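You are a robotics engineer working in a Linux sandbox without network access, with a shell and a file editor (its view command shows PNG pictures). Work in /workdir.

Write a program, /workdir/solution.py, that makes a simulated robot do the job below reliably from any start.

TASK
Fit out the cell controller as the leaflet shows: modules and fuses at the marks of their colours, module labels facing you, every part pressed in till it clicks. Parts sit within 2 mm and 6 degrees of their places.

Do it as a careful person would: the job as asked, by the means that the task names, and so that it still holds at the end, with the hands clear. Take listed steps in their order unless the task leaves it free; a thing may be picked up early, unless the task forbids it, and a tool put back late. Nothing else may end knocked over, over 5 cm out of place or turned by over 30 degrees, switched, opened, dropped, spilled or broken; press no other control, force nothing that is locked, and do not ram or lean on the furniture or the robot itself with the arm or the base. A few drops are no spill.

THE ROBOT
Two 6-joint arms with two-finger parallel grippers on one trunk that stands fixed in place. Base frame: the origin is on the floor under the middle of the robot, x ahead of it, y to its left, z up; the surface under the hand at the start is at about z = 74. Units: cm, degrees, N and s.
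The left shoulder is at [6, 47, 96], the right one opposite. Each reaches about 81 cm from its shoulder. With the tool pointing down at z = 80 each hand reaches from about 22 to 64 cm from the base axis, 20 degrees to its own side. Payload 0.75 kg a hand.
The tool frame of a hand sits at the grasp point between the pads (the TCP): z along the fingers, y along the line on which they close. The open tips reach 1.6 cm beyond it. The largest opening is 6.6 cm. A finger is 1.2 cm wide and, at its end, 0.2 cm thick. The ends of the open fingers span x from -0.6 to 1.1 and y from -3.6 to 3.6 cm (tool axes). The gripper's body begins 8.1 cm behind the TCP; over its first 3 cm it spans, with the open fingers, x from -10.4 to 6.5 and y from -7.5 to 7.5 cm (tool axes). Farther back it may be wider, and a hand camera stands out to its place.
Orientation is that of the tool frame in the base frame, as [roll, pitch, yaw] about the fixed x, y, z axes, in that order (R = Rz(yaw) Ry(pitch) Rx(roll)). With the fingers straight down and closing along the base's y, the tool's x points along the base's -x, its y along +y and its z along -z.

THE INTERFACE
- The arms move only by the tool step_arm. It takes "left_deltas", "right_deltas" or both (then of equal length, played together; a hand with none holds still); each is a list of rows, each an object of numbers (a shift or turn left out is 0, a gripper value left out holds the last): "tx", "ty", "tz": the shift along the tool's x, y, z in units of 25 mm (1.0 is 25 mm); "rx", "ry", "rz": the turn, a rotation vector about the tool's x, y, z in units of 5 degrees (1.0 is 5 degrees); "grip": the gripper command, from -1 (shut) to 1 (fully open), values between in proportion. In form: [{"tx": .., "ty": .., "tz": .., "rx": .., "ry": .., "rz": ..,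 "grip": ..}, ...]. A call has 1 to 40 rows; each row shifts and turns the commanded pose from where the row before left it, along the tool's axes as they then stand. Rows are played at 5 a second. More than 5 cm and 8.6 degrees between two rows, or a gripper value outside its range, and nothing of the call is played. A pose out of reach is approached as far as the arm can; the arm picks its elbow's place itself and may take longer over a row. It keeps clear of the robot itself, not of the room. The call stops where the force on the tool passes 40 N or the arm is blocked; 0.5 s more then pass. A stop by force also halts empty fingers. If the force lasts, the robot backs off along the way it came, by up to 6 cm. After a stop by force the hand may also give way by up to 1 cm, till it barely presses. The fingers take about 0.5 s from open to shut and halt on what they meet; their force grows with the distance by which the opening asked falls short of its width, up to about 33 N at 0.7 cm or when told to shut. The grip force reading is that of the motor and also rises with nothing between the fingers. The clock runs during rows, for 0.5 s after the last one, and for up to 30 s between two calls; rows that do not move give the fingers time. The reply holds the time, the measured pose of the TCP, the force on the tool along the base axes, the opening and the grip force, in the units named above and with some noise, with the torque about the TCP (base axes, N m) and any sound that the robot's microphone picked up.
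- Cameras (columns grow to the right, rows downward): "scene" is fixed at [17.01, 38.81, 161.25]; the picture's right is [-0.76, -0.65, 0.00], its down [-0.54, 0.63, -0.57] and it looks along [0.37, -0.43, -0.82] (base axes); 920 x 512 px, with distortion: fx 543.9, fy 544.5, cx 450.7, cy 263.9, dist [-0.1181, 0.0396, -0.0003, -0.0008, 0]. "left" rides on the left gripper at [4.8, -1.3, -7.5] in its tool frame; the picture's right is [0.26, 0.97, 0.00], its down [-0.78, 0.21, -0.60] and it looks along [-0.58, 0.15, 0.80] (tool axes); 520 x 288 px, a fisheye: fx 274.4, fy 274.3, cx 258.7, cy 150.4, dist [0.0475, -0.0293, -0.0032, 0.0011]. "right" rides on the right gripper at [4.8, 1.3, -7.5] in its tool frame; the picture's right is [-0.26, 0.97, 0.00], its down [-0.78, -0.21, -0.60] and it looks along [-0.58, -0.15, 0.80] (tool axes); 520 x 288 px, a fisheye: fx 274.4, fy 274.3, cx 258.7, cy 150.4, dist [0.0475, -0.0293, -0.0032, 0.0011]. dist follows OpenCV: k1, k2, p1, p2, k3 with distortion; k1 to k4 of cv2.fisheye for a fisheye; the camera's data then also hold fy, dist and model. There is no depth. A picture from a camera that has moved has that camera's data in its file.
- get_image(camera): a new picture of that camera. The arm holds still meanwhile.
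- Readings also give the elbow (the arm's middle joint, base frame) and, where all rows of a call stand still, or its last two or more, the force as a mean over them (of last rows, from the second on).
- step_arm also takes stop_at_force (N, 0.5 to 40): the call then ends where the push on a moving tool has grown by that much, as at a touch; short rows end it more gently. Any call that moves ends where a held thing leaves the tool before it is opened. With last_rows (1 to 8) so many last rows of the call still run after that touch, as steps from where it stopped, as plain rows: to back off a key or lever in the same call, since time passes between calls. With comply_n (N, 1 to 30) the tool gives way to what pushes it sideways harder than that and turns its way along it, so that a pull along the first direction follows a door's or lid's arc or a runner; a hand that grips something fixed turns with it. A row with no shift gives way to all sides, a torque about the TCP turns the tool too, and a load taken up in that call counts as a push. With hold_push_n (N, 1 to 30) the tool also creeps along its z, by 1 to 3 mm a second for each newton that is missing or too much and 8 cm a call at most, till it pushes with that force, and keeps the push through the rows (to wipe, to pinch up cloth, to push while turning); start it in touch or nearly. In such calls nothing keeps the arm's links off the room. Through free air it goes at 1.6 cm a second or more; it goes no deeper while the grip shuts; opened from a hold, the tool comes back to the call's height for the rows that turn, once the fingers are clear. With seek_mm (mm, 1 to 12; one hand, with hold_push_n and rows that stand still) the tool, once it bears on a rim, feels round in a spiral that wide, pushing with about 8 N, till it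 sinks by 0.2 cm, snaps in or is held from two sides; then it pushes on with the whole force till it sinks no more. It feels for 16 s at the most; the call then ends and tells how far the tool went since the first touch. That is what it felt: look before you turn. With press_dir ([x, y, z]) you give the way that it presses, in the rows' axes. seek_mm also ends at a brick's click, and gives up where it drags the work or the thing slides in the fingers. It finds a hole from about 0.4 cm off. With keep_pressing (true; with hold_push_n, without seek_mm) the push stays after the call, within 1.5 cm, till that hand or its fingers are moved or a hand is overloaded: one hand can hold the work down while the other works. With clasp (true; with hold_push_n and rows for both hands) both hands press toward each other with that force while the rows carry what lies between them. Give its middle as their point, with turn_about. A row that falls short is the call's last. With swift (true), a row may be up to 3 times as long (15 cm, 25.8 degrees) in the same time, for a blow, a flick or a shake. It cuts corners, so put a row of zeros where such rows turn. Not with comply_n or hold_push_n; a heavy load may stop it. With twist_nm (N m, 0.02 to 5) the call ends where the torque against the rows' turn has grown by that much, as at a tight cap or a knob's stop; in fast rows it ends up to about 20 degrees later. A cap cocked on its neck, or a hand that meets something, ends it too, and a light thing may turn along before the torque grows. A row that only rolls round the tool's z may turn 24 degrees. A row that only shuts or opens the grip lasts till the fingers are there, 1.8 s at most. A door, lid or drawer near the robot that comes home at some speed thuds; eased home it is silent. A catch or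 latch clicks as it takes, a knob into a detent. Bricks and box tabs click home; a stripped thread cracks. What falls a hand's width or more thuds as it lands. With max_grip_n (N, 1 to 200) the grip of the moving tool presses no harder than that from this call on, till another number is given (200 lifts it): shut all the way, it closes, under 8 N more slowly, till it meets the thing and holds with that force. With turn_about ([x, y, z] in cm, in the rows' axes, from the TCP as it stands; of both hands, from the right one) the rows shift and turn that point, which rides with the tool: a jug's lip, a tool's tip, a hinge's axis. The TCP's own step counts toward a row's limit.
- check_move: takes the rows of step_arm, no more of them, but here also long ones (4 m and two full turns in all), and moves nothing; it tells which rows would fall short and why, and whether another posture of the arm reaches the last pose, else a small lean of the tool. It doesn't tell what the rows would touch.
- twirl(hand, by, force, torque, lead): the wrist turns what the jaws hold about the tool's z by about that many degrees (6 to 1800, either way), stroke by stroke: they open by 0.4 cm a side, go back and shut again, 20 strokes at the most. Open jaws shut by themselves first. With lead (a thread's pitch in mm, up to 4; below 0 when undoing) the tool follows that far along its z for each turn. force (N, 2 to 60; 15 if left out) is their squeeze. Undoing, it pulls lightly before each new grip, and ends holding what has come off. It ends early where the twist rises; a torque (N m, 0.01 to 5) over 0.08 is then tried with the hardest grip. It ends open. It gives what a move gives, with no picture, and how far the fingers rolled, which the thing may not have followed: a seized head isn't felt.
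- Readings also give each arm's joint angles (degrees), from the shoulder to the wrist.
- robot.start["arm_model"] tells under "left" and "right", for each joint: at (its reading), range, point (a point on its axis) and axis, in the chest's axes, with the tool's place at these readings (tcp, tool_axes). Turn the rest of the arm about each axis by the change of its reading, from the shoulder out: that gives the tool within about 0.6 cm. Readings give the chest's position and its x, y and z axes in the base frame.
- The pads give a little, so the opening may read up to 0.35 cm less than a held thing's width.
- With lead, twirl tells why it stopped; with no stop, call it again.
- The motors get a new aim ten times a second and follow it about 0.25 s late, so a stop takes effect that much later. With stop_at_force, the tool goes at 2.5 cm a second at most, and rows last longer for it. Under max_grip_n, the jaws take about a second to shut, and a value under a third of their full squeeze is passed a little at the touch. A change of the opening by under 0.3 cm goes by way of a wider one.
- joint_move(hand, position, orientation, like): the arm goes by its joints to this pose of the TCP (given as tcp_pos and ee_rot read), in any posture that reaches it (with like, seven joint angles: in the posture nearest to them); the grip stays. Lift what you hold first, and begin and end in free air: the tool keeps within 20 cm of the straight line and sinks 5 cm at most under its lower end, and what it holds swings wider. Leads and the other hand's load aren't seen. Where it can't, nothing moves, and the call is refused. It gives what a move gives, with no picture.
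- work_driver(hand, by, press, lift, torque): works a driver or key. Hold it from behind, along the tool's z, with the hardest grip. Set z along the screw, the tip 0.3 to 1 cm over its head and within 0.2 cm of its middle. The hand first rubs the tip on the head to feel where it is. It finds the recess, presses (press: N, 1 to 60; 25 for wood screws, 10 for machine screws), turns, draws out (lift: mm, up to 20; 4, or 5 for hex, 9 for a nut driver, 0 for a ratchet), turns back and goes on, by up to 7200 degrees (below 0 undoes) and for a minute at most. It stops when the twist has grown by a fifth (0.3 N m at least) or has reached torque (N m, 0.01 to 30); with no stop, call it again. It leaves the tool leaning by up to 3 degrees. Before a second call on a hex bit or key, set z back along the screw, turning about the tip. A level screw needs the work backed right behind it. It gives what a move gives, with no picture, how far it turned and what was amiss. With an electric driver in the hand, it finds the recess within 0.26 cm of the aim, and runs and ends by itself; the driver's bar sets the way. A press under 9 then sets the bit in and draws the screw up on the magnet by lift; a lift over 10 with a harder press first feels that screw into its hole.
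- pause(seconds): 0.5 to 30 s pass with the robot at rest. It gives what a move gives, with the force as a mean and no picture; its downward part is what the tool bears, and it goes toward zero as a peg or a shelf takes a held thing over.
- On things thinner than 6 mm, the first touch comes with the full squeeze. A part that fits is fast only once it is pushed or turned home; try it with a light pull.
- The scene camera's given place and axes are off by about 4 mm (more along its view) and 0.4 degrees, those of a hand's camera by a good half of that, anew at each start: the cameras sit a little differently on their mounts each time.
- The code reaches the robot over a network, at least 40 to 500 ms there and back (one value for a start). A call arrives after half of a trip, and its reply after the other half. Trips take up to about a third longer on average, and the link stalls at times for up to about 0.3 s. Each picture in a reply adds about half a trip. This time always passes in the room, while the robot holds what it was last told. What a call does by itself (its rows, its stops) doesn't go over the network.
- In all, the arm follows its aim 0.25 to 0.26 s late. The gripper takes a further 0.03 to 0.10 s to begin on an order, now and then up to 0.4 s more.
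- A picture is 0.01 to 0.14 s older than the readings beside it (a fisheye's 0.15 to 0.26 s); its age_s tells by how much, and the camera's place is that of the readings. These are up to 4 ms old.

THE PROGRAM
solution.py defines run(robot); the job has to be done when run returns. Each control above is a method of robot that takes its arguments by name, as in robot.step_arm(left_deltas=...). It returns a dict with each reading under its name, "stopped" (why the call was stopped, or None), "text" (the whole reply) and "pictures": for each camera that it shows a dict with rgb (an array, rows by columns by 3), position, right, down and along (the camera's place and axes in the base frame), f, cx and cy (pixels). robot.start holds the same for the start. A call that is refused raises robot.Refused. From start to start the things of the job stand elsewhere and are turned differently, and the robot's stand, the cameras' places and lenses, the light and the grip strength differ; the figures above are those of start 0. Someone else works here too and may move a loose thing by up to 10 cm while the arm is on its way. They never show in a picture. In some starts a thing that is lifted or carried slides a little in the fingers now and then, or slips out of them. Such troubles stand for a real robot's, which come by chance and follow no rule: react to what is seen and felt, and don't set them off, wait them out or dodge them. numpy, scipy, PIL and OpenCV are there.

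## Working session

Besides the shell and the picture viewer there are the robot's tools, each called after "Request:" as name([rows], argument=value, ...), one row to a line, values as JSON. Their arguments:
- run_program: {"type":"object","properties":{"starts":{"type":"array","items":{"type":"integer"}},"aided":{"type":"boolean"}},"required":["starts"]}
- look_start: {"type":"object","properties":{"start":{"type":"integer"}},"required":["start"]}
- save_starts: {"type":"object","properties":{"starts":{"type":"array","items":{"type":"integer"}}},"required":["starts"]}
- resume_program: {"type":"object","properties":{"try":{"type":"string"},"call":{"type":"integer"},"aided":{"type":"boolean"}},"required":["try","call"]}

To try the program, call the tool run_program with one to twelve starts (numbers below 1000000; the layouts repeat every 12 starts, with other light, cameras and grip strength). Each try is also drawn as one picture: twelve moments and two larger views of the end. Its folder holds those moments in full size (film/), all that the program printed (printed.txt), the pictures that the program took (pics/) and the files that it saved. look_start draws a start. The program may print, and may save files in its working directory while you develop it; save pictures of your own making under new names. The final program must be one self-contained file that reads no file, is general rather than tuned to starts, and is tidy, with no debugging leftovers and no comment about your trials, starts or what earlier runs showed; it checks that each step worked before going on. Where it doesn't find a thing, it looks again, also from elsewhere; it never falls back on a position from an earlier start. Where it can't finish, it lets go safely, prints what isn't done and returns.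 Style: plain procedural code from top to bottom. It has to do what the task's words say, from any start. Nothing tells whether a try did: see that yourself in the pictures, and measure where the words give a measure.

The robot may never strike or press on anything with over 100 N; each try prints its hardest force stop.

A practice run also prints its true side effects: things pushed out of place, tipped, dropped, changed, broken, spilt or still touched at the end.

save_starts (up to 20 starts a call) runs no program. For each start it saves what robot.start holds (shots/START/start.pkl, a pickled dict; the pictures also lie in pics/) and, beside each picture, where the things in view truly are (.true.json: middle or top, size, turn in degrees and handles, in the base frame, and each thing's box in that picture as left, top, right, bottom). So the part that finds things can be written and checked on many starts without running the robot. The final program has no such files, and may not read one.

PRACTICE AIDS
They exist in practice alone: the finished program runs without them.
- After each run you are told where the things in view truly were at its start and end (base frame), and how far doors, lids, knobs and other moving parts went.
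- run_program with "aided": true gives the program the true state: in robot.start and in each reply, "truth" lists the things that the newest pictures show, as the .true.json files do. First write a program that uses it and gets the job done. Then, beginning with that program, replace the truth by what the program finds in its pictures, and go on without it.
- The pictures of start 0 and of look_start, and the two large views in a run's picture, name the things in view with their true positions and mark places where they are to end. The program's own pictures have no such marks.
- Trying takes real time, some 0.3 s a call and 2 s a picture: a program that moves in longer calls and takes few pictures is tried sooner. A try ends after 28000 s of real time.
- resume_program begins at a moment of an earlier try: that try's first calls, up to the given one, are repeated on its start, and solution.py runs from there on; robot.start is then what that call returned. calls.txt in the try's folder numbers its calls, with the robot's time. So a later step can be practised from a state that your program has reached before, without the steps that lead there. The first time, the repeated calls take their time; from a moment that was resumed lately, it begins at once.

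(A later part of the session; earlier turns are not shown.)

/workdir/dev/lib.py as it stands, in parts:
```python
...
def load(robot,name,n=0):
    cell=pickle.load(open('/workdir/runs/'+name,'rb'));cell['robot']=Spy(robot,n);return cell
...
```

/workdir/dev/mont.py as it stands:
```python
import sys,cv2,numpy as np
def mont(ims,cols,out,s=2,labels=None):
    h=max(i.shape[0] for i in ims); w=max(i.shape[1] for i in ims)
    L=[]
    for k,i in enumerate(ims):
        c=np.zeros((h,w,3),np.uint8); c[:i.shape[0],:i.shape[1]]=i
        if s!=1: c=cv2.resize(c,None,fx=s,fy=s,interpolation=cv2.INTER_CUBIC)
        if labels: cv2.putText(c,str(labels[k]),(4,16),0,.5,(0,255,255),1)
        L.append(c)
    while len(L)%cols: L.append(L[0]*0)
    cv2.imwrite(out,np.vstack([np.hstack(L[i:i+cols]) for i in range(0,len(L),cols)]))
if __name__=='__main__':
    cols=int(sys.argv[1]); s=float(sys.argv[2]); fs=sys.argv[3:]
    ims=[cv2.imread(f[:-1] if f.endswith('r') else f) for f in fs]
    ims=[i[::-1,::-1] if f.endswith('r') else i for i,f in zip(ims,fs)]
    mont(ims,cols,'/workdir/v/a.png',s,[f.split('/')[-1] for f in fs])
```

View /workdir/runs/019_start4/film.png

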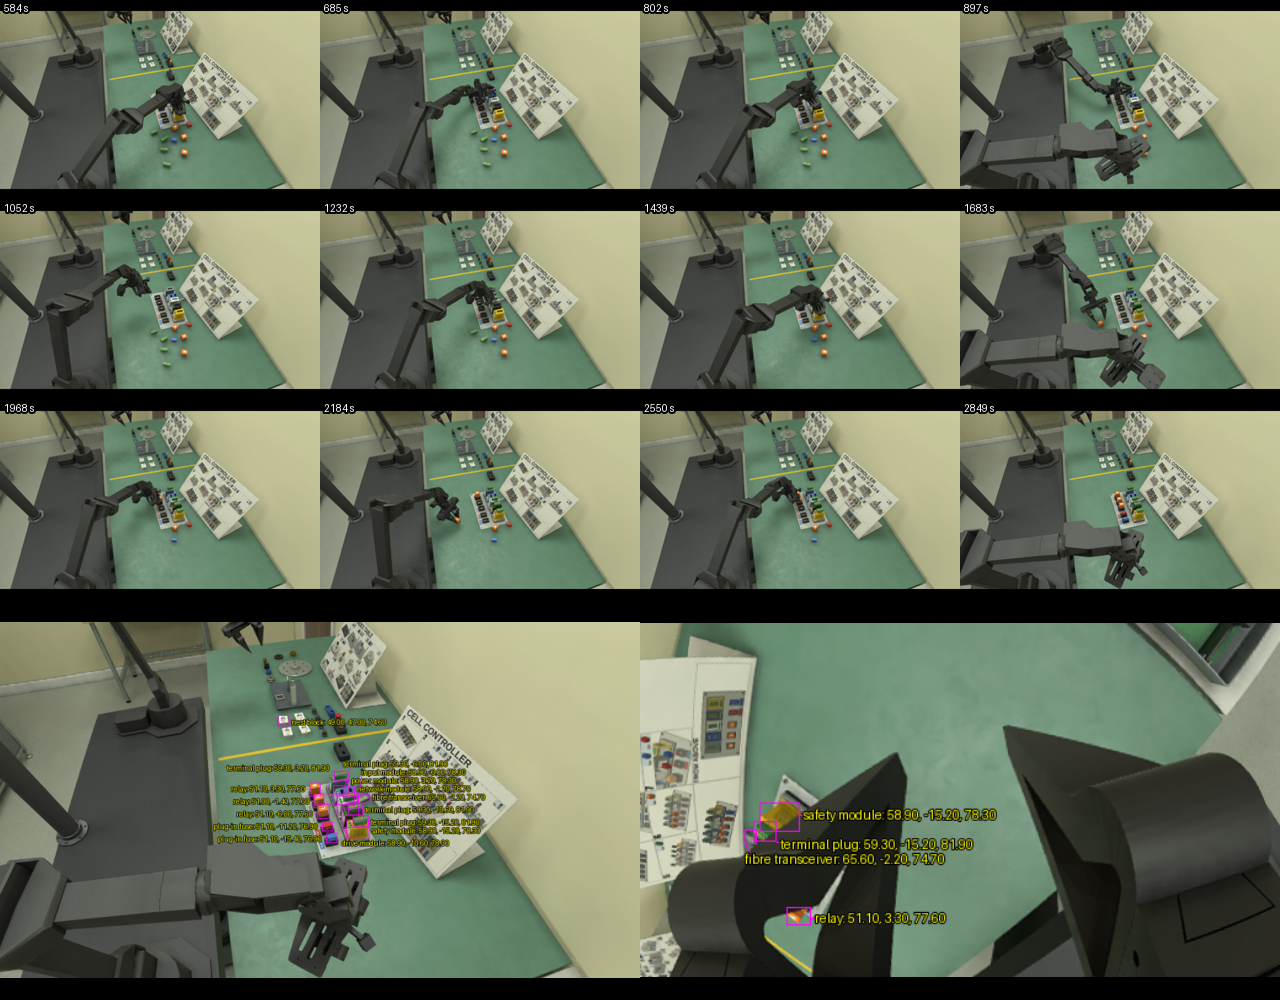

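```bash
cd /workdir && grep -v "^  mv\|^ seat \|^ spot" runs/019_start4/out.txt | sed 's/np.float64//g; s/array//g' | cut -c1-150 | sed -n '78,400p' | grep -v "press .* None\|REPRESS" | head -110
```

```text
 seated [-0.55  0.21  0.91  0.29  1.01  0.4 ]
RESULT plug of the drive module True clicks 8 9
  # 618 step_arm heard: pop
CHOOSE 626 1416.2 plug of the safety module 0.0 ('right', True, 15, (1.74), ([1., 1.]), ([0.  , 0.  , 1.95]), ([ 46.9 , -26.6 ,  74.17]), ([ 59.33, -1
 pick 633 True 1.68 [0.02 0.   1.85]
 hold 636 0.94 113 [-0.13  0.31 -0.42 -0.3  -2.19 -0.15]
  # 642 step_arm heard: pop
  # 644 step_arm heard: snap
  press 649 9 10 [ 0.18  0.64 -0.03 -0.16 -0.46  0.28] q1 55.9
 hold 650 0.89 113 [ 0.63 -0.    0.49  0.1  -1.72 -0.22]
 seated [ 0.4   0.39  0.71  0.95 -2.22 -0.  ]
RESULT plug of the safety module True clicks 9 10
CHOOSE 710 1583.9 relay 1 0.2 ('right', True, 45, (2.71), ([1. , 0.7]), ([0. , 0. , 3.4]), ([ 54.48, -36.78,  73.89]), ([51.08,  3.42, 75.33]), (4.7))
 pick 719 True 2.7 [-0.   -0.03  3.48]
 hold 722 0.83 79 [-0.24 -0.48  1.29 -0.13 -0.34  0.12]
 hold 732 0.85 82 [ 0.14 -1.19  0.46 -1.63 -0.08 -0.42]
 hold 735 0.86 83 [ 0.28 -0.25  0.36 -0.17 -0.35 -0.07]
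 UNSUITED
RESULT relay 1 False clicks 10 10
 hold 737 0.89 85 [ 0.19  0.01 -0.04  0.12 -0.27 -0.12]
 down 742 [ 36.65 -14.59  73.98]
CHOOSE 742 1665.2 relay 1 0.2 ('left', True, 35, (2.71), ([1., 1.]), ([0. , 0. , 2.6]), ([ 36.65, -14.59,  73.98]), ([51.08,  3.42, 75.33]), (3.4))
 pick 753 True 2.68 [ 0.   -0.39  3.06]
 hold 756 1.0 58 [-0.07 -1.24 -2.63 -0.2  -0.15 -0.2 ]
  # 766 step_arm heard: snap
  press 767 11 11 [-0.64  1.17  1.52  0.06  0.18 -0.1 ] q1 54.1
 seated [-0.64  1.17  1.52  0.06  0.18 -0.1 ]
RESULT relay 1 True clicks 11 11
CHOOSE 771 1732.1 relay 2 0.1 ('right', True, 25, (2.14), ([1. , 0.7]), ([0. , 0. , 2.6]), ([ 57.41, -28.6 ,  73.98]), ([51.08, -1.18, 75.33]), (0.8))
 pick 778 True 2.05 [ 0.1  -0.    2.61]
 hold 781 0.74 60 [-0.04 -0.07  0.42 -0.37 -0.05  0.18]
 hold 790 0.86 72 [-0.38  0.11 -0.38  0.78  0.16 -0.09]
 hold 793 0.88 64 [ 0.44  0.02  0.01 -0.2  -0.64 -0.3 ]
 hold 802 0.76 63 [-0.08 -0.01  0.38 -0.06  0.4   0.02]
 hold 805 0.8 66 [ 0.21  0.27 -0.1   0.36 -0.33 -0.04]
 hold 815 0.78 63 [-0.35 -0.31  0.29 -0.6   0.77 -0.08]
 hold 818 0.8 65 [ 0.    0.19 -0.21  0.3   0.    0.02]
 hold 828 0.76 61 [-0.28 -0.22  0.28 -0.44  0.5  -0.08]
RESULT relay 2 False clicks 11 11
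 hold 831 0.79 64 [-0.4   0.02 -0.11  0.25  0.14 -0.07]
 down 836 [ 34.49 -14.63  73.98]
CHOOSE 836 1890.6 relay 2 0.1 ('right', True, 25, (2.14), ([1. , 0.7]), ([0. , 0. , 2.6]), ([ 34.49, -14.63,  73.98]), ([51.08, -1.18, 75.33]), (0.6))
 pick 842 True 2.07 [-0.13 -0.    2.63]
 hold 845 0.81 73 [0.24 0.19 0.34 0.08 0.06 0.38]
 hold 853 0.71 45 [-0.13 -0.48 -0.15  0.03  0.01 -0.19]
 hold 856 0.89 70 [-0.19  0.61  0.13  0.37  0.36 -0.13]
 hold 866 0.76 58 [-0.04 -0.48  0.29 -0.1   0.1   0.12]
 hold 869 0.91 68 [-0.19  0.07 -0.31 -0.42  0.36 -0.42]
 hold 879 0.8 60 [-0.46  0.02 -1.82 -0.52  0.33 -0.12]
 hold 882 0.9 71 [-0.04 -0.79  1.53 -0.43  0.38  0.19]
 hold 892 0.8 51 [-0.49  0.21 -1.51 -0.06  0.13 -0.05]
RESULT relay 2 False clicks 11 11
 hold 895 0.8 66 [-0.52 -0.33  1.84  0.2   0.64 -0.16]
 down 900 [ 34.49 -14.36  73.98]
CHOOSE 900 2034.6 relay 2 0.1 ('right', True, 25, (2.14), ([1. , 0.7]), ([0. , 0. , 2.6]), ([ 34.49, -14.36,  73.98]), ([51.08, -1.18, 75.33]), (0.6))
 pick 906 True 2.07 [-0.06 -0.    2.48]
 hold 909 0.84 62 [ 0.1  -0.45  0.75 -0.71  0.24 -0.39]
 hold 917 0.83 57 [-0.81 -0.24 -0.04 -0.25  1.09 -0.2 ]
 hold 920 0.85 64 [-0.02 -0.23 -0.13 -0.34  0.04  0.05]
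 hold 929 0.83 63 [-0.49 -0.27  0.1  -0.28  0.66  0.12]
 hold 932 0.87 66 [ 0.14 -0.15 -0.1  -0.25 -0.2  -0.03]
 hold 942 0.79 48 [-0.35  0.21 -1.05 -0.09  0.54 -0.01]
 hold 945 0.88 59 [ 0.07 -0.6   1.09 -0.24  0.02 -0.06]
 hold 953 0.8 48 [-0.39  0.18 -1.1  -0.01  0.25  0.1 ]
RESULT relay 2 False clicks 11 11
 hold 956 0.84 64 [-0.38 -0.13  1.32  0.23  0.41 -0.16]
 down 961 [ 34.45 -14.81  73.98]
CHOOSE 961 2173.0 relay 2 0.1 ('right', True, 25, (2.14), ([1. , 0.7]), ([0. , 0. , 2.6]), ([ 34.45, -14.81,  73.98]), ([51.08, -1.18, 75.33]), (0.6))
 pick 967 True 2.11 [-0.08 -0.    2.63]
 hold 970 0.8 61 [-0.21 -0.1   1.96 -0.36  0.66 -0.54]
 hold 978 0.83 57 [-0.82 -0.03 -1.    0.19  0.95 -0.39]
 hold 981 0.85 63 [-0.07 -0.55  0.93 -0.4   0.17  0.22]
 hold 989 0.77 58 [-0.44 -0.15  0.32 -0.27  0.95  0.15]
 hold 992 0.86 65 [-0.1  -0.16 -0.28 -0.3   0.2   0.14]
 hold 1002 0.81 64 [-0.66 -0.45  0.16 -0.39  1.06 -0.12]
 hold 1005 0.89 68 [ 0.07 -0.12 -0.07 -0.27 -0.07  0.06]
 hold 1013 0.82 64 [-0.49 -0.28  0.18 -0.4   1.   -0.23]
RESULT relay 2 False clicks 11 11
 hold 1016 0.86 67 [-0.34  0.1   0.16  0.15  0.35  0.04]
 down 1021 [ 34.58 -14.66  73.98]
CHOOSE 1021 2308.7 relay 2 0.1 ('right', True, 25, (2.14), ([1. , 0.7]), ([0. , 0. , 2.6]), ([ 34.58, -14.66,  73.98]), ([51.08, -1.18, 75.33]), (0.6)
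 pick 1027 True 2.06 [ 0.   -0.    2.77]
 hold 1030 0.83 70 [-1.09 -0.1   0.97 -0.2   2.6   0.11]
 hold 1040 0.78 50 [-0.53  0.2  -1.07  0.22  0.65 -0.37]
 hold 1043 0.84 73 [ 0.14 -0.32  1.09  0.07 -0.12  0.13]
 hold 1051 0.76 52 [-0.38  0.01 -1.99 -0.44  0.18  0.26]
 hold 1054 0.88 71 [-0.01 -0.91  1.96 -0.31  0.25 -0.14]
 hold 1064 0.76 68 [0.15 0.55 0.4  1.37 0.06 0.36]
 hold 1067 0.82 65 [-0.12  0.04 -0.18 -0.26  0.31 -0.19]
 hold 1076 0.78 62 [ 0.1  -0.25  0.19  0.08 -0.13  0.26]
RESULT relay 2 False clicks 11 11
 hold 1079 0.82 66 [ 0.04 -0.05  0.02 -0.21 -0.13 -0.01]
 down 1084 [ 34.73 -14.74  73.98]
CHOOSE 1084 2454.6 relay 2 0.1 ('right', True, 25, (2.14), ([1. , 0.7]), ([0. , 0. , 2.6]), ([ 34.73, -14.74,  73.98]), ([51.08, -1.18, 75.33]), (0.6)
 pick 1090 True 2.09 [-0.16  0.    2.61]
 hold 1093 0.8 64 [ 0.13 -0.3  -0.11 -0.19  0.37 -0.25]
 hold 1101 0.78 62 [-0.02 -0.23  0.26 -0.01  0.23  0.1 ]
 hold 1104 0.93 77 [-0.38  0.07 -0.44 -0.55  0.75 -0.29]
 hold 1113 0.66 65 [-0.19 -0.27  0.92  0.46  0.22  0.49]
 hold 1116 0.88 75 [-0.15  0.31 -0.74 -0.37  0.28 -0.21]
  # 1125 step_arm heard: snap
  press 1126 12 12 [-0.51 -0.92  3.04 -0.49 -0.31 -0.4 ] q1 60.0
 seated [-0.51 -0.92  3.04 -0.49 -0.31 -0.4 ]
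RESULT relay 2 True clicks 12 12
CHOOSE 1130 2556.8 relay 3 0.1 ('right', True, 10, (2.71), ([1., 1.]), ([0. , 0. , 2.6]), ([ 54.57, -21.82,  73.98]), ([51.09, -5.78, 75.33]), (2.5))
 pick 1139 True 2.67 [ 0.   -0.04  2.66]
 hold 1142 0.74 68 [ 0.54 -0.36  1.76 -0.68 -1.42 -0.03]
 hold 1151 0.82 79 [ 0.04 -0.29  0.3  -0.79 -0.02  0.15]
 hold 1154 0.79 69 [ 0.18 -0.04 -0.29 -0.08 -0.22  0.08]
  # 1162 step_arm heard: snap
```

```bash
cd /workdir/runs/019_start4 && sed -n '/CHOOSE 285/,/CHOOSE 412/p' out.txt | grep "mv\|heard\|hold" | cut -c1-130 | head -42; python3 ../../dev/mont.py 2 0.8 s295.png s310.png s373.png s383.png s386.png s401.png
```

```text
 hold 295 0.91 20 [-11.87  -0.96   4.62  -0.24   8.17   1.36]
  mv 296 aim [-2.5 -2.5  5. ] at [ 0.9 -4.1  4.3] rot [ 9.2 -8.8  0.1] F [-4.3 -4.4  2.1]
  mv 297 aim [-2.5 -2.5  5. ] at [-1.4 -3.3  4.1] rot [ 9.1 -9.   0.3] F [-4.3 -4.6  2.8]
  mv 298 aim [-2.5 -2.5 -4.5] at [-5.3  1.2 -4.6] rot [ 8.8 -8.9 -0.2] F [-3.8 -5.2  3. ]
  # 299 step_arm heard: pop
  mv 299 aim [ 1.5  1.5 -5. ] at [-2.9  3.2 -4.4] rot [ 7.6 -7.5 -0.3] F [ 4.8  4.8 -2.7]
  mv 300 aim [ 3.5  3.5 -6. ] at [-0.8  4.4 -3.4] rot [ 6.5 -6.2 -0.2] F [ 6.6  6.3 -3.2]
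  mv 301 aim [ 5.5  5.5 -7. ] at [ 1.4  7.6 -2.9] rot [ 4.9 -4.8 -0.3] F [ 1.9 -0.7 -0.6]
  mv 302 aim [ 2.8  2.8 -7.5] at [  1.7   6.5 -10.3] rot [-0.4  0.1 -0.4] F [-3.5 -5.4  1.3]
  mv 303 aim [-0.5 -0.5 -9. ] at [ -1.7   3.  -14. ] rot [-0.3  0.1 -0.6] F [-4.3 -6.1  0.9]
  mv 304 aim [ -0.4  -0.5 -25. ] at [ -4.8   2.6 -20.3] rot [-0.  -0.6 -0.4] F [-2.1 -4.4  4.6]
  # 305 step_arm heard: snap
 hold 310 0.82 18 [-0.1  -0.01  0.43 -0.02 -0.64  0.02]
 hold 373 0.68 19 [-0.05 -0.26 -1.77  0.04  0.82 -0.15]
  mv 374 aim [-2.5 -2.5  5. ] at [-1.1 -1.4  1.2] rot [-8.8 -8.4  0.3] F [-3.9  5.2  2. ]
  mv 375 aim [-2.5 -2.5  5. ] at [-2.5 -3.8  5.1] rot [-9.1 -9.1 -0.2] F [ 2.8 -3.8 -2.7]
  mv 376 aim [-2.5 -2.5 -4.5] at [-3.5 -4.3 -1.1] rot [-9.3 -9.7 -0.2] F [-3.4  3.9  2.8]
  mv 377 aim [ 1.5  1.5 -5. ] at [-0.5 -0.3 -2.6] rot [-7.6 -7.7  0.2] F [ 3.  -4.6 -2.6]
  # 378 step_arm heard: pop
  mv 378 aim [ 3.5  3.5 -6. ] at [ 1.3  2.3 -4.1] rot [-6.3 -6.3  0. ] F [ 3.7 -4.6 -2.3]
  mv 379 aim [ 1.7  1.8 -7.5] at [ 1.3  2.5 -8.7] rot [0.1 0.3 0.1] F [-4.6  6.1  1.2]
  mv 380 aim [-0.5 -0.5 -9. ] at [ -0.3   0.8 -11.2] rot [0.2 0.4 0.2] F [-4.3  7.   1.6]
  mv 381 aim [ -0.6  -0.4 -25. ] at [ -2.6  -0.9 -18. ] rot [-0.5 -0.6  0.2] F [-2.1  0.8  4. ]
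 hold 383 0.96 24 [-11.43  -0.22   7.3   -0.24   7.25   0.21]
  mv 385 aim [-2.5 -2.5 11. ] at [-2.2 -3.3 12.3] rot [-9.2 -9.   0.2] F [ 1.7 -1.9  1. ]
 hold 386 0.88 22 [-0.45  0.02  0.16 -0.01  0.33 -0.03]
  # 387 step_arm heard: pop
  mv 387 aim [-2.5 -2.5  5. ] at [-2.3 -5.5 10.4] rot [-9.4 -9.7 -0.4] F [-4.2  3.9  4.3]
  mv 388 aim [-2.5 -2.5  5. ] at [-2.5 -5.5 10. ] rot [-9.3 -9.7 -0.5] F [-3.6  5.1  5.4]
  mv 389 aim [-2.5 -2.5  5. ] at [-3.3 -4.9 10. ] rot [-9.4 -9.6 -0.1] F [ 0.5 -2.3  3.6]
  mv 390 aim [-2.5 -2.5 -4.5] at [-5.8 -4.6  9.2] rot [ -9.3 -10.8   0.1] F [-5.2  4.9 11. ]
  mv 391 aim [ 1.5  1.5 -5. ] at [-4.   1.8  9.7] rot [-8.1 -8.4  0.4] F [ 1.6 -1.7  4.5]
  mv 392 aim [ 3.5  3.5 -6. ] at [  2.2   8.9 -12.8] rot [-5.4 -5.4  0.7] F [-0.5  3.1  1.9]
  mv 393 aim [ 1.8  1.7 -7.5] at [  1.5   9.9 -16.2] rot [0.7 0.6 0.8] F [-5.4  8.1  2.8]
  mv 394 aim [-0.5 -0.5 -9. ] at [ -1.5  10.  -18.4] rot [1.2 1.  1.3] F [-6.3 11.   2.6]
  mv 395 aim [ -0.5  -0.5 -25. ] at [ -6.9  10.2 -21.1] rot [0.5 0.2 1.5] F [-7.2 10.8  4.4]
 hold 401 0.76 16 [-37.02  -0.99  21.7   -0.95  35.62  -0.04]
  mv 404 aim [-4. -4. 11.] at [  3.2  11.5 247.1] rot [-21.1 -17.1   1.4] F [-3.5  5.2 -0.2]
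 hold 405 0.95 18 [-15.66   7.04  16.83   2.5   63.95 -24.37]
 hold 407 0.95 18 [ 0.15  0.26  0.3   0.11  0.53 -0.41]
  # 411 step_arm heard: thud, thud
```

View /workdir/v/a.png

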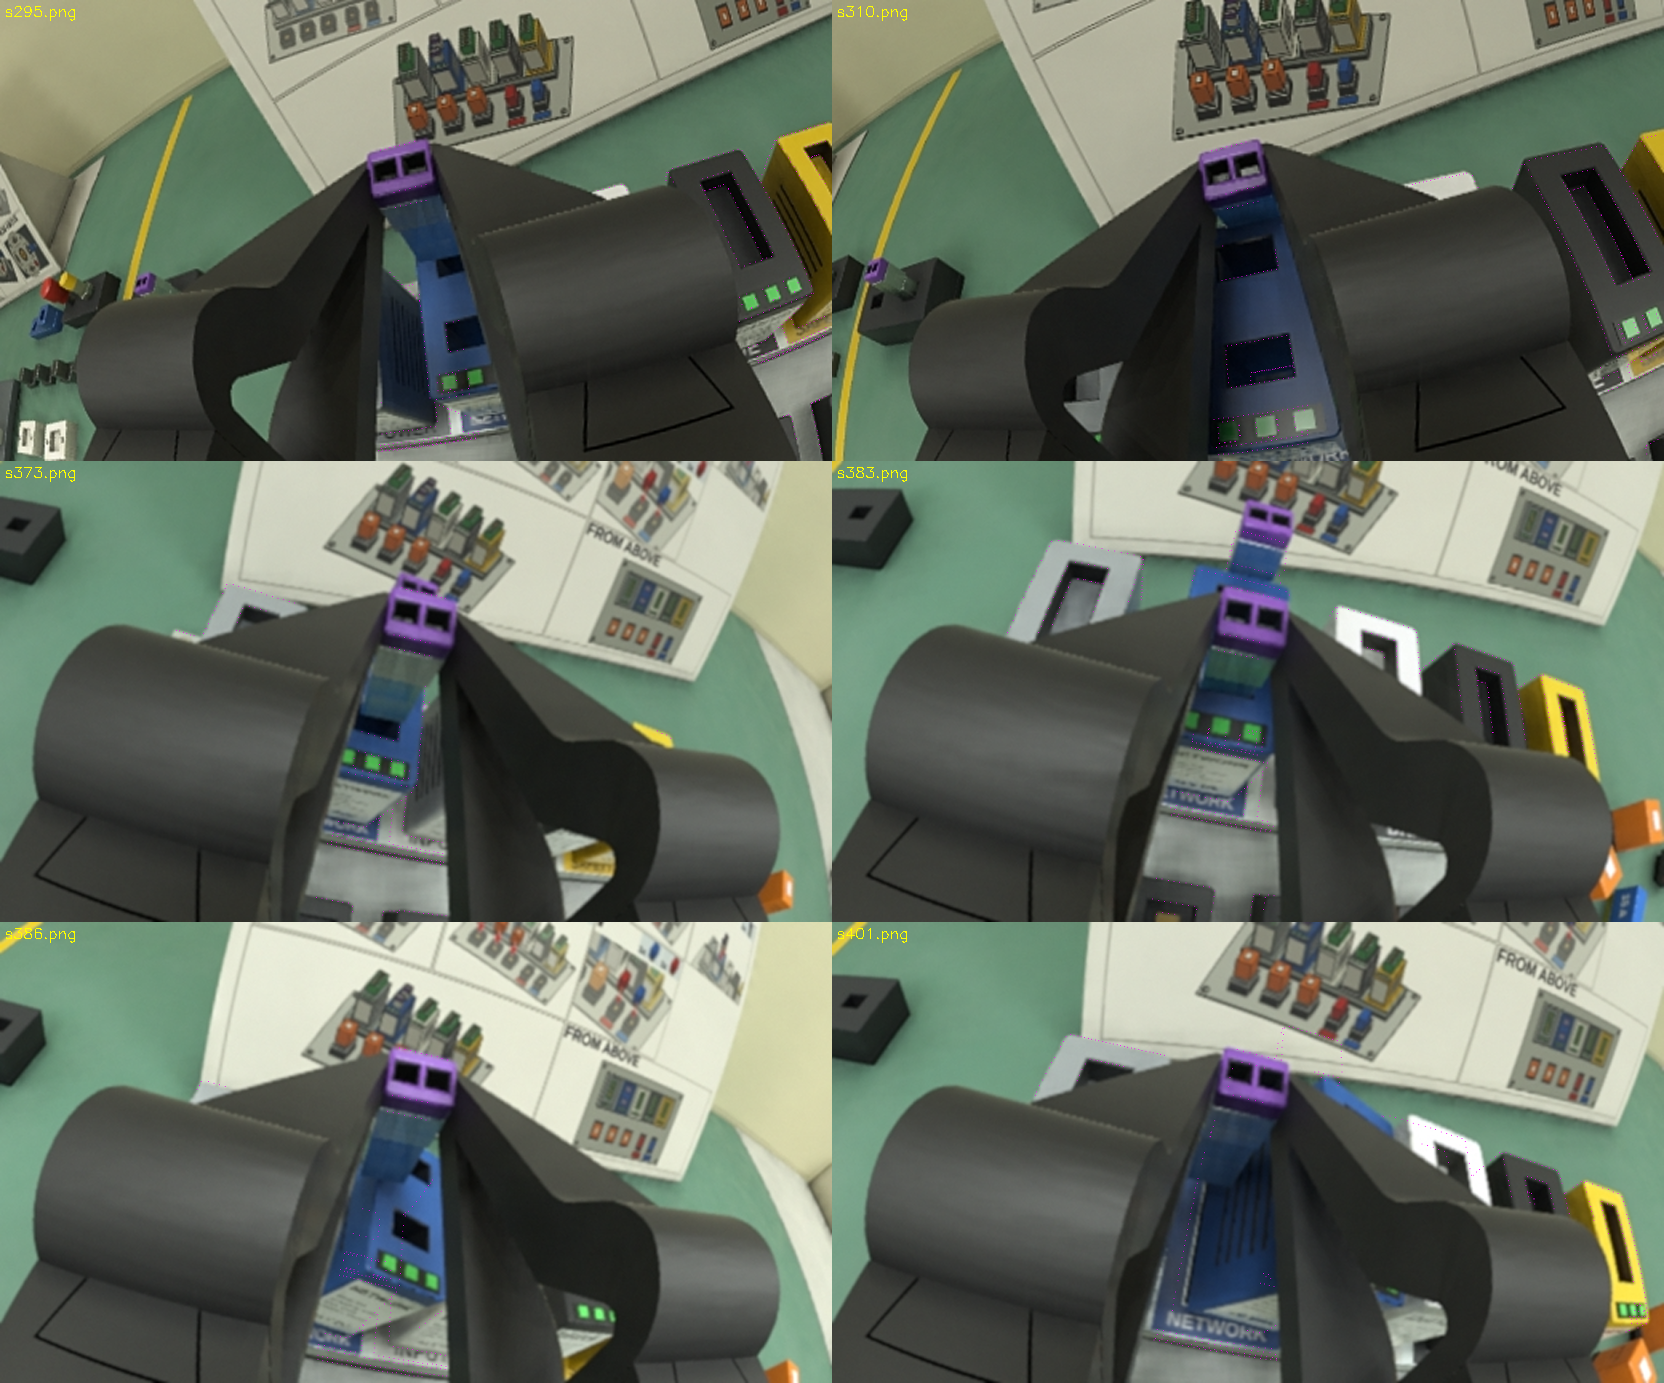

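```bash
cd /workdir/runs/019_start4 && sed -n '/CHOOSE 771/,/CHOOSE 836/p' out.txt | grep "mv\|heard\|seat" | cut -c1-100 | head -32; echo; sed -n '/CHOOSE 1084/,$p' out.txt | sed 's/np.float64//g; s/array//g'| grep "mv\|heard\|seat\|RES\|CHOOSE" | cut -c1-100 | sed -n '12,90p'; python3 ../../dev/mont.py 2 0.8 s781.png s790.png s802.png z1126_relay.png
```

```text
 seat 781 [ 0.12 -0.82 -0.4  -0.24 -0.24  0.01]
  mv 782 aim [-2.5 -2.5  5. ] at [-2.3 -5.4  5.8] rot [ 9.4 -7.1  0.3] F [ 0.7 -0.5  1.6]
  mv 783 aim [-2.5 -2.5  5. ] at [-3.3 -1.4  3.3] rot [ 9.3 -6.6 -0.2] F [0.6 0.2 0.5]
  mv 784 aim [-2.5 -2.5 -4.5] at [-1.2 -0.9 -2.3] rot [ 8.8 -6.7 -0.3] F [-6.6 -6.9  7. ]
  mv 785 aim [ 1.5  1.5 -5. ] at [-0.7 -0.5 -2. ] rot [ 7.9 -6.  -0.1] F [ 2.2 -0.4 -0.5]
  mv 786 aim [ 3.5  3.5 -6. ] at [-0.4 -0.2 -1.6] rot [ 7.  -5.2  0.6] F [4.7 1.6 0. ]
  mv 787 aim [ 5.5  5.5 -7. ] at [ 0.6  0.3 -0.5] rot [ 5.9 -4.4  0.4] F [ 3.7  2.6 -0.1]
  mv 788 aim [ 2.7  2.8 -7.5] at [ 0.2 -0.1 -0.1] rot [ 0.9 -0.9  0.4] F [-0.6 -4.4  4.9]
  mv 789 aim [-0.5 -0.5 -9. ] at [ 0.3 -0.3 -1.9] rot [ 0.4 -0.4 -0. ] F [-5.7 -7.6  7.6]
 seat 790 [ 0.42 -0.64 -0.72 -0.24 -0.31  0.01]
  mv 792 aim [-2.4 -2.5 11. ] at [-3.2 -2.  12.2] rot [ 9.  -6.7  0. ] F [ 4.7  6.  -2.7]
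 seat 793 [ 0.3  -0.87 -0.29 -0.22 -0.18  0.  ]
  mv 794 aim [-2.5 -2.5  5. ] at [-1.7 -0.5  1.6] rot [ 8.7 -6.5 -0.2] F [-4.8 -5.4  1.1]
  mv 795 aim [-2.5 -2.5  5. ] at [-3.4 -3.3  9.5] rot [ 9.4 -7.   0. ] F [ 2.7  5.1 -2. ]
  mv 796 aim [-2.5 -2.5 -4.5] at [-5.6 -1.2 -1.4] rot [ 9.  -7.  -0.1] F [-2.8 -3.5  4.5]
  mv 797 aim [ 1.5  1.5 -5. ] at [-0.6 -0.3 -2. ] rot [ 7.7 -6.1  0.5] F [1.8 0.1 2.8]
  mv 798 aim [ 3.5  3.5 -6. ] at [-0.4 -0.3 -1.7] rot [ 7.  -5.3  0.5] F [4.3 0.2 0.8]
  mv 799 aim [ 5.5  5.5 -7. ] at [-0.  -0.2 -1.6] rot [ 6.2 -4.6  0.5] F [5.4 3.5 0.2]
  mv 800 aim [ 2.7  2.8 -7.5] at [-0.  -0.4 -0.8] rot [ 0.9 -1.1  0.6] F [ 1.2 -1.2  1.2]
  mv 801 aim [-0.5 -0.5 -9. ] at [-0.1 -0.4 -2.4] rot [ 0.3 -0.4  0.4] F [-5.8 -5.9  6.3]
 seat 802 [ 0.44 -0.71 -0.67 -0.2  -0.28  0.02]
  mv 804 aim [-3.9 -4.  11. ] at [-4.8 -3.1 11.3] rot [ 8.6 -6.6  0. ] F [ 4.6  5.3 -2.3]
 seat 805 [ 0.04 -0.63 -0.6  -0.19 -0.22  0.  ]
  mv 806 aim [-4. -4.  5.] at [-1.9 -3.7  2.3] rot [ 9.1 -6.4 -0.3] F [-3.9 -5.3  0.7]
  mv 807 aim [-4. -4.  5.] at [-5.2 -5.2  6.9] rot [ 8.9 -7.2  0.6] F [ 2.3  3.1 -2.7]
  mv 808 aim [-4. -4.  5.] at [-4.4 -4.3  6.5] rot [ 9.1 -6.9 -0. ] F [ 4.9  5.9 -2.2]
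  mv 809 aim [-4.  -4.  -4.5] at [-6.  -3.8 -0.7] rot [ 9.3 -7.2  0.1] F [-0.8 -1.6  4.8]
  mv 810 aim [ 1.5  1.5 -5. ] at [-1.1 -0.4 -1.7] rot [ 7.6 -5.8  0.4] F [2.  0.  2.3]
  mv 811 aim [ 3.5  3.5 -6. ] at [-0.8 -0.3 -1.4] rot [ 7.1 -5.4  0.4] F [4.3 0.9 0.7]
  mv 812 aim [ 5.5  5.5 -7. ] at [-0.5 -0.1 -1.2] rot [ 6.  -4.7  0.3] F [ 4.6  2.1 -0.7]
  mv 813 aim [ 2.7  2.8 -7.5] at [-0.8 -0.4 -0.6] rot [ 0.8 -1.2  0.5] F [-0.7 -2.5  3.8]
  mv 814 aim [-0.5 -0.5 -9. ] at [-0.8 -0.8 -2. ] rot [ 0.3 -0.2  0.1] F [-6.6 -8.2  8. ]

 seat 1104 [ 0.23 -0.57 -0.4  -0.21 -0.17  0.01]
  mv 1105 aim [-2.5 -2.5  5. ] at [-2.8 -5.4  7.6] rot [ 9.5 -7.2  0.2] F [ 0.2 -0.7  0.2]
  mv 1106 aim [-2.5 -2.5  5. ] at [-3.5 -2.1  4.9] rot [ 9.1 -6.9  0.1] F [0.  0.6 1. ]
  mv 1107 aim [-2.5 -2.5 -4.5] at [-1.7 -3.9 -0.9] rot [ 9.  -7.   0.2] F [-3.  -4.6  3.6]
  mv 1108 aim [ 1.5  1.5 -5. ] at [-0.5  0.2 -1.6] rot [ 7.8 -5.8  0.1] F [-2.8 -3.5  3.2]
  mv 1109 aim [ 3.5  3.5 -6. ] at [-0.1  0.4 -0.6] rot [ 6.8 -5.2  0.3] F [1.4 0.1 0.1]
  mv 1110 aim [ 5.5  5.5 -7. ] at [ 0.3  0.7 -0.4] rot [ 5.6 -4.3  0.3] F [ 4.   1.7 -0.9]
  mv 1111 aim [ 2.7  2.8 -7.5] at [ 0.1  0.6 -0.5] rot [ 0.5 -0.9  0.5] F [-1.4 -3.7  3.6]
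  mv 1112 aim [-0.5 -0.5 -9. ] at [-0.2  0.3 -2.3] rot [-0.3 -0.2 -0.1] F [-8.5 -9.7  7.9]
 seat 1113 [ 0.53 -0.47 -0.41 -0.16 -0.2   0.01]
  mv 1115 aim [-4. -4. 11.] at [-5.5 -5.4 15.9] rot [ 9.4 -6.8  0.1] F [ 4.4  5.6 -1.9]
 seat 1116 [ 0.1  -0.6  -0.41 -0.17 -0.16 -0.01]
  mv 1117 aim [-4. -4.  5.] at [-5.9 -3.5  6.1] rot [ 9.1 -7.1  0.2] F [0.8 0.3 0.6]
  mv 1118 aim [-4. -4.  5.] at [ 0.9 -6.   3.5] rot [ 8.9 -6.4  0.3] F [-3.3 -4.1  1. ]
  mv 1119 aim [-4. -4.  5.] at [-4.7 -1.7  3.2] rot [ 9.  -6.5 -0.2] F [-3.3 -3.9  0.3]
  mv 1120 aim [-4.  -4.  -4.5] at [-4.8 -6.6 -0.3] rot [ 9.5 -7.3  0.2] F [-0.6 -2.2  3.5]
  mv 1121 aim [ 1.5  1.5 -5. ] at [-0.8 -3.3 -0.6] rot [ 7.8 -6.1  0.7] F [ 0.1 -2.4  4.9]
  mv 1122 aim [ 3.5  3.5 -6. ] at [ 0.2  0.6 -1.2] rot [ 6.5 -4.9  0.4] F [-0.1 -1.   0.8]
  mv 1123 aim [ 5.5  5.5 -7. ] at [ 0.6  1.  -0.2] rot [ 5.8 -4.8  0.4] F [2.9 0.8 1. ]
  mv 1124 aim [ 2.7  2.8 -7.5] at [ 0.5  0.6 -0.4] rot [ 0.5 -1.2  0. ] F [-1.3 -3.3  3.4]
  # 1125 step_arm heard: snap
  mv 1125 aim [-0.5 -0.5 -9. ] at [ 0.1  0.4 -4.5] rot [-0.5 -0.3 -0.3] F [-8.4 -8.7  7.7]
 seated [-0.51 -0.92  3.04 -0.49 -0.31 -0.4 ]
RESULT relay 2 True clicks 12 12
CHOOSE 1130 2556.8 relay 3 0.1 ('right', True, 10, (2.71), ([1., 1.]), ([0. , 0. , 2.6]), ([ 54.57, 
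 seat 1142 [ 0.54 -0.37  0.34  0.02 -0.33 -0.19]
  mv 1143 aim [-2.5 -2.5  5. ] at [ 0.3 -0.6  3.2] rot [ 8.5 -6.4  0.1] F [-4.4 -1.8  0.5]
  mv 1144 aim [-2.5 -2.5  5. ] at [-1.6 -2.4  3.3] rot [ 8.7 -6.4  0.1] F [-4.4 -3.7 -0.1]
  mv 1145 aim [-2.5 -2.5 -4.5] at [-3.7 -3.2 -1.7] rot [ 9.1 -6.9 -0. ] F [1.7 1.4 1.4]
  mv 1146 aim [ 1.5  1.5 -5. ] at [-0.8 -0.4 -0.9] rot [ 7.6 -6.1  0.2] F [-0.6 -0.6 -1.7]
  mv 1147 aim [ 3.5  3.5 -6. ] at [ 2.   0.7 -0.2] rot [ 6.4 -4.9 -0.1] F [-3.5 -4.5  3. ]
  mv 1148 aim [ 5.5  5.5 -7. ] at [ 3.4  1.4 -0.2] rot [ 5.3 -4.2  0.1] F [-3.3 -3.3  3.7]
  mv 1149 aim [ 2.7  2.7 -7.5] at [ 2.1 -0.4 -0. ] rot [ 0.6 -0.6  0. ] F [-6.  -5.4  7.4]
  mv 1150 aim [-0.6 -0.5 -9. ] at [-1.1 -1.1 -2.8] rot [ 0.3 -0.2  0. ] F [-9.1 -8.2  6.6]
 seat 1151 [ 0.46 -0.21  0.28 -0.01 -0.4  -0.15]
  mv 1153 aim [-2.4 -2.5 11. ] at [-3.8 -3.9 16.2] rot [ 9.3 -7.2 -0.1] F [ 5.4  5.2 -2.4]
 seat 1154 [ 0.17 -0.16  0.51  0.11 -0.36 -0.17]
  mv 1155 aim [-2.5 -2.5  5. ] at [-2.1 -2.8  5.3] rot [ 9.1 -7.1 -0.2] F [0.7 0.3 0.7]
  mv 1156 aim [-2.5 -2.5 -4.5] at [-1.9 -0.9 -3.3] rot [ 8.9 -6.5 -0.2] F [-5.4 -5.3  5.7]
  mv 1157 aim [ 1.5  1.5 -5. ] at [-1.6 -0.7 -3.3] rot [ 8.  -6.3  0. ] F [-0.1  0.6  0.3]
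  mv 1158 aim [ 3.5  3.5 -6. ] at [-1.6 -0.7 -2.8] rot [ 6.7 -5.5 -0. ] F [ 1.8  1.9 -0.1]
  mv 1159 aim [ 5.5  5.5 -7. ] at [-1.5 -0.6 -2.6] rot [ 5.9 -5.1 -0.2] F [ 5.3  3.8 -0.8]
  mv 1160 aim [ 2.7  2.7 -7.5] at [-1.6 -0.8 -2.3] rot [ 0.8 -0.8  0. ] F [-2.6 -3.4  5.3]
  mv 1161 aim [-0.6 -0.5 -9. ] at [-1.8 -0.7 -4. ] rot [ 0.2 -0.2  0.1] F [-7.8 -7.4  9. ]
  # 1162 step_arm heard: snap
 seated [ 0.77  0.4   1.15 -0.05 -0.09  0.02]
RESULT relay 3 True clicks 13 13
CHOOSE 1167 2641.1 red fuse 0.2 ('right', True, 20, (2.6), ([1. , 0.7]), ([0.  , 0.  , 1.95]), ([ 63
 seat 1176 [ 0.56 -0.2   0.78 -0.1  -0.11 -0.23]
RESULT red fuse False clicks 13 13
CHOOSE 1184 2683.8 red fuse 0.0 ('right', True, 10, (2.6), ([1. , 0.7]), ([0.  , 0.  , 1.95]), ([34.
 seat 1194 [ 0.29 -0.15  0.39 -0.04 -0.2  -0.12]
  mv 1195 aim [-2.5 -2.5  5. ] at [-4.2 -1.1  3.9] rot [ 8.5 -6.8 -0.4] F [-1.5 -0.1  1.8]
  mv 1196 aim [-2.5 -2.5  5. ] at [-5.8 -1.2  7.8] rot [ 8.8 -7.1  0.1] F [ 3.1  1.8 -2.6]
  mv 1197 aim [-2.5 -2.5  5. ] at [-3.1 -4.   6. ] rot [ 9.2 -6.8  0.2] F [1.3 0.6 1.2]
  mv 1198 aim [-2.5 -2.5 -4.5] at [-3.1 -4.5  1.2] rot [ 9.4 -6.8  0.1] F [-1.1 -2.1  7.4]
  mv 1199 aim [ 1.5  1.5 -5. ] at [-1.3 -2.9  1.1] rot [ 7.9 -6.1  0. ] F [-1.8 -2.4  5.5]
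  mv 1200 aim [ 3.5  3.5 -6. ] at [-1.  -1.6  0.5] rot [ 6.6 -5.7  0.3] F [0.5 1.  2.2]
  mv 1201 aim [ 5.5  5.5 -7. ] at [-0.8 -1.6  0.1] rot [ 5.6 -5.3 -0.1] F [3.6 2.8 1.7]
  mv 1202 aim [ 2.7  2.8 -7.5] at [-1.1 -1.7 -0.4] rot [ 0.9 -0.8  0.1] F [-2.8 -3.1  6.4]
  mv 1203 aim [-0.5 -0.5 -9. ] at [-1.8 -2.1 -1.5] rot [ 0.5 -0.6  0.2] F [-5.2 -5.   7.9]
 seat 1204 [ 0.28 -0.26  0.21 -0.04 -0.17 -0.16]
  mv 1206 aim [-2.5 -2.5 11. ] at [-4.8 -1.6 14.4] rot [ 9.  -7.2 -0.3] F [ 5.2  3.5 -1.9]
 seat 1207 [ 0.61 -0.16  0.47 -0.03 -0.15 -0.21]
  mv 1208 aim [-2.5 -2.5  5. ] at [-3.3 -2.   4.7] rot [ 8.9 -6.9  0. ] F [1.  0.9 1.8]
  mv 1209 aim [-2.5 -2.5 -4.5] at [-3.3 -1.5  0.3] rot [ 9.1 -6.9  0.1] F [-2.9 -0.8  9.2]
  mv 1210 aim [ 1.5  1.5 -5. ] at [-2.1 -1.2  0.1] rot [ 7.9 -6.3 -0. ] F [ 0.2 -0.5  4.3]
  mv 1211 aim [ 3.5  3.5 -6. ] at [-1.  -1.4  0.5] rot [ 6.6 -5.4  0. ] F [0.2 0.5 2.3]
  mv 1212 aim [ 5.5  5.5 -7. ] at [-1.  -1.3  0.6] rot [ 5.8 -4.9 -0.1] F [5.  3.6 3.3]
  mv 1213 aim [ 2.7  2.7 -7.5] at [-1.2 -1.4  0.6] rot [ 1.  -1.1 -0. ] F [-1.9 -1.2  5.2]
  # 1214 step_arm heard: snap
  mv 1214 aim [-0.5 -0.5 -9. ] at [-1.6 -1.9 -3.7] rot [ 0.5 -0.4  0.1] F [-4.3 -4.7  6.2]
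 seated [ 1.14  1.4   4.21  0.48 -0.35  0.15]
RESULT red fuse True clicks 14 14
CHOOSE 1219 2767.5 blue fuse 0.0 ('right', True, 10, (1.43), ([1., 1.]), ([0.  , 0.  , 1.95]), ([ 52
 seat 1228 [ 0.53 -0.24  0.9  -0.12  0.21 -0.09]
  mv 1229 aim [-2.5 -2.5  5. ] at [-1.2 -1.9  3.6] rot [ 8.8 -6.8 -0.2] F [-4.4 -2.9  1.1]
  mv 1230 aim [-2.5 -2.5 -4.5] at [-3.6 -1.8 -1.1] rot [ 9.2 -6.9 -0.2] F [-5.1 -4.1  5.8]
  mv 1231 aim [ 1.5  1.5 -5. ] at [-2.3  0.6 -1.8] rot [ 7.5 -6.1 -0. ] F [-3.4 -2.5  2.8][ WARN:0@0.034] global loadsave.cpp:275 findDecoder imread_('z1126_relay.png'): can't open/read file: check file path/integrity
Traceback (most recent call last):
  File "/workdir/runs/019_start4/../../dev/mont.py", line 16, in <module>
    mont(ims,cols,'/workdir/v/a.png',s,[f.split('/')[-1] for f in fs])
    ~~~~^^^^^^^^^^^^^^^^^^^^^^^^^^^^^^^^^^^^^^^^^^^^^^^^^^^^^^^^^^^^^^
  File "/workdir/runs/019_start4/../../dev/mont.py", line 3, in mont
    h=max(i.shape[0] for i in ims); w=max(i.shape[1] for i in ims)
  File "/workdir/runs/019_start4/../../dev/mont.py", line 3, in <genexpr>
    h=max(i.shape[0] for i in ims); w=max(i.shape[1] for i in ims)
          ^^^^^^^
AttributeError: 'NoneType' object has no attribute 'shape'
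```

View /workdir/v/a.png

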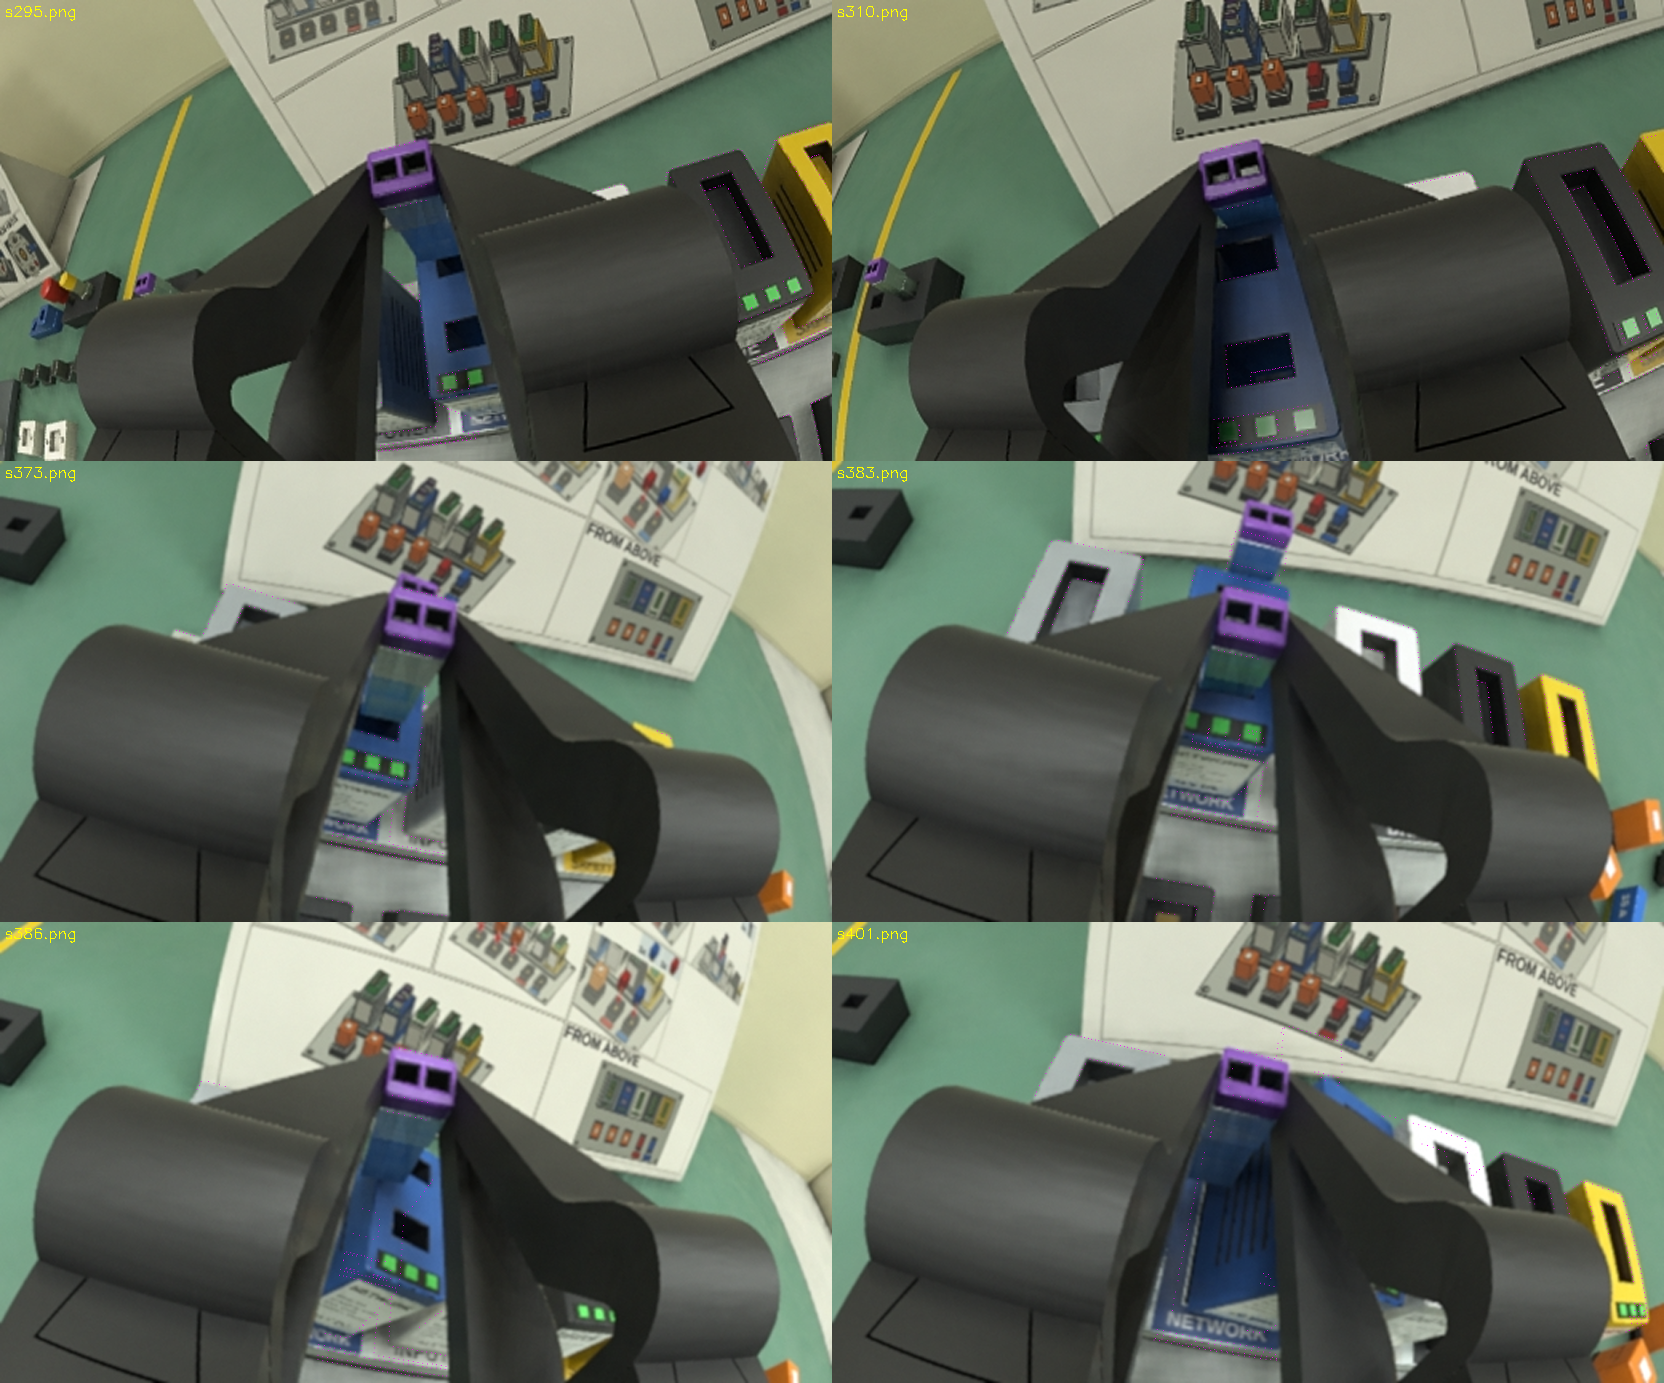

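```bash
cd /workdir/dev && cat > t9.py <<'E'
from ev import *
ims=[]
for n in (295,310,373,383,386,401):
    v=pickle.load(open(f'../runs/019_start4/s{n}.pkl','rb'));im=v['rgb'][:,:,::-1]
    c=im[70:190,215:295];c=(255*(c/255.)**.7).astype('u1');ims.append(cv2.resize(c,None,fx=6,fy=6,interpolation=cv2.INTER_CUBIC))
mont(ims,3,'../v/a.png',1)
print([t for t in json.load(open('/workdir/shots/0/pics/000_scene.true.json'))['things'] if 'fibre' in t['name']][0])
E
python3 t9.py; ls ../runs/019_start4/pics | head -8
```

```text
{'name': 'fibre transceiver', 'centre': [66.2, 22.0, 77.0], 'size': [1.4, 1.2, 5.0], 'yaw': -89.0, 'tilt': 0, 'foot_top_z': [74.5, 79.5], 'box': [296, 315, 310, 332]}
1002_right.json
1002_right.png
1005_right.json
1005_right.png
1015_right.json
1015_right.png
1018_right.json
1018_right.png
```

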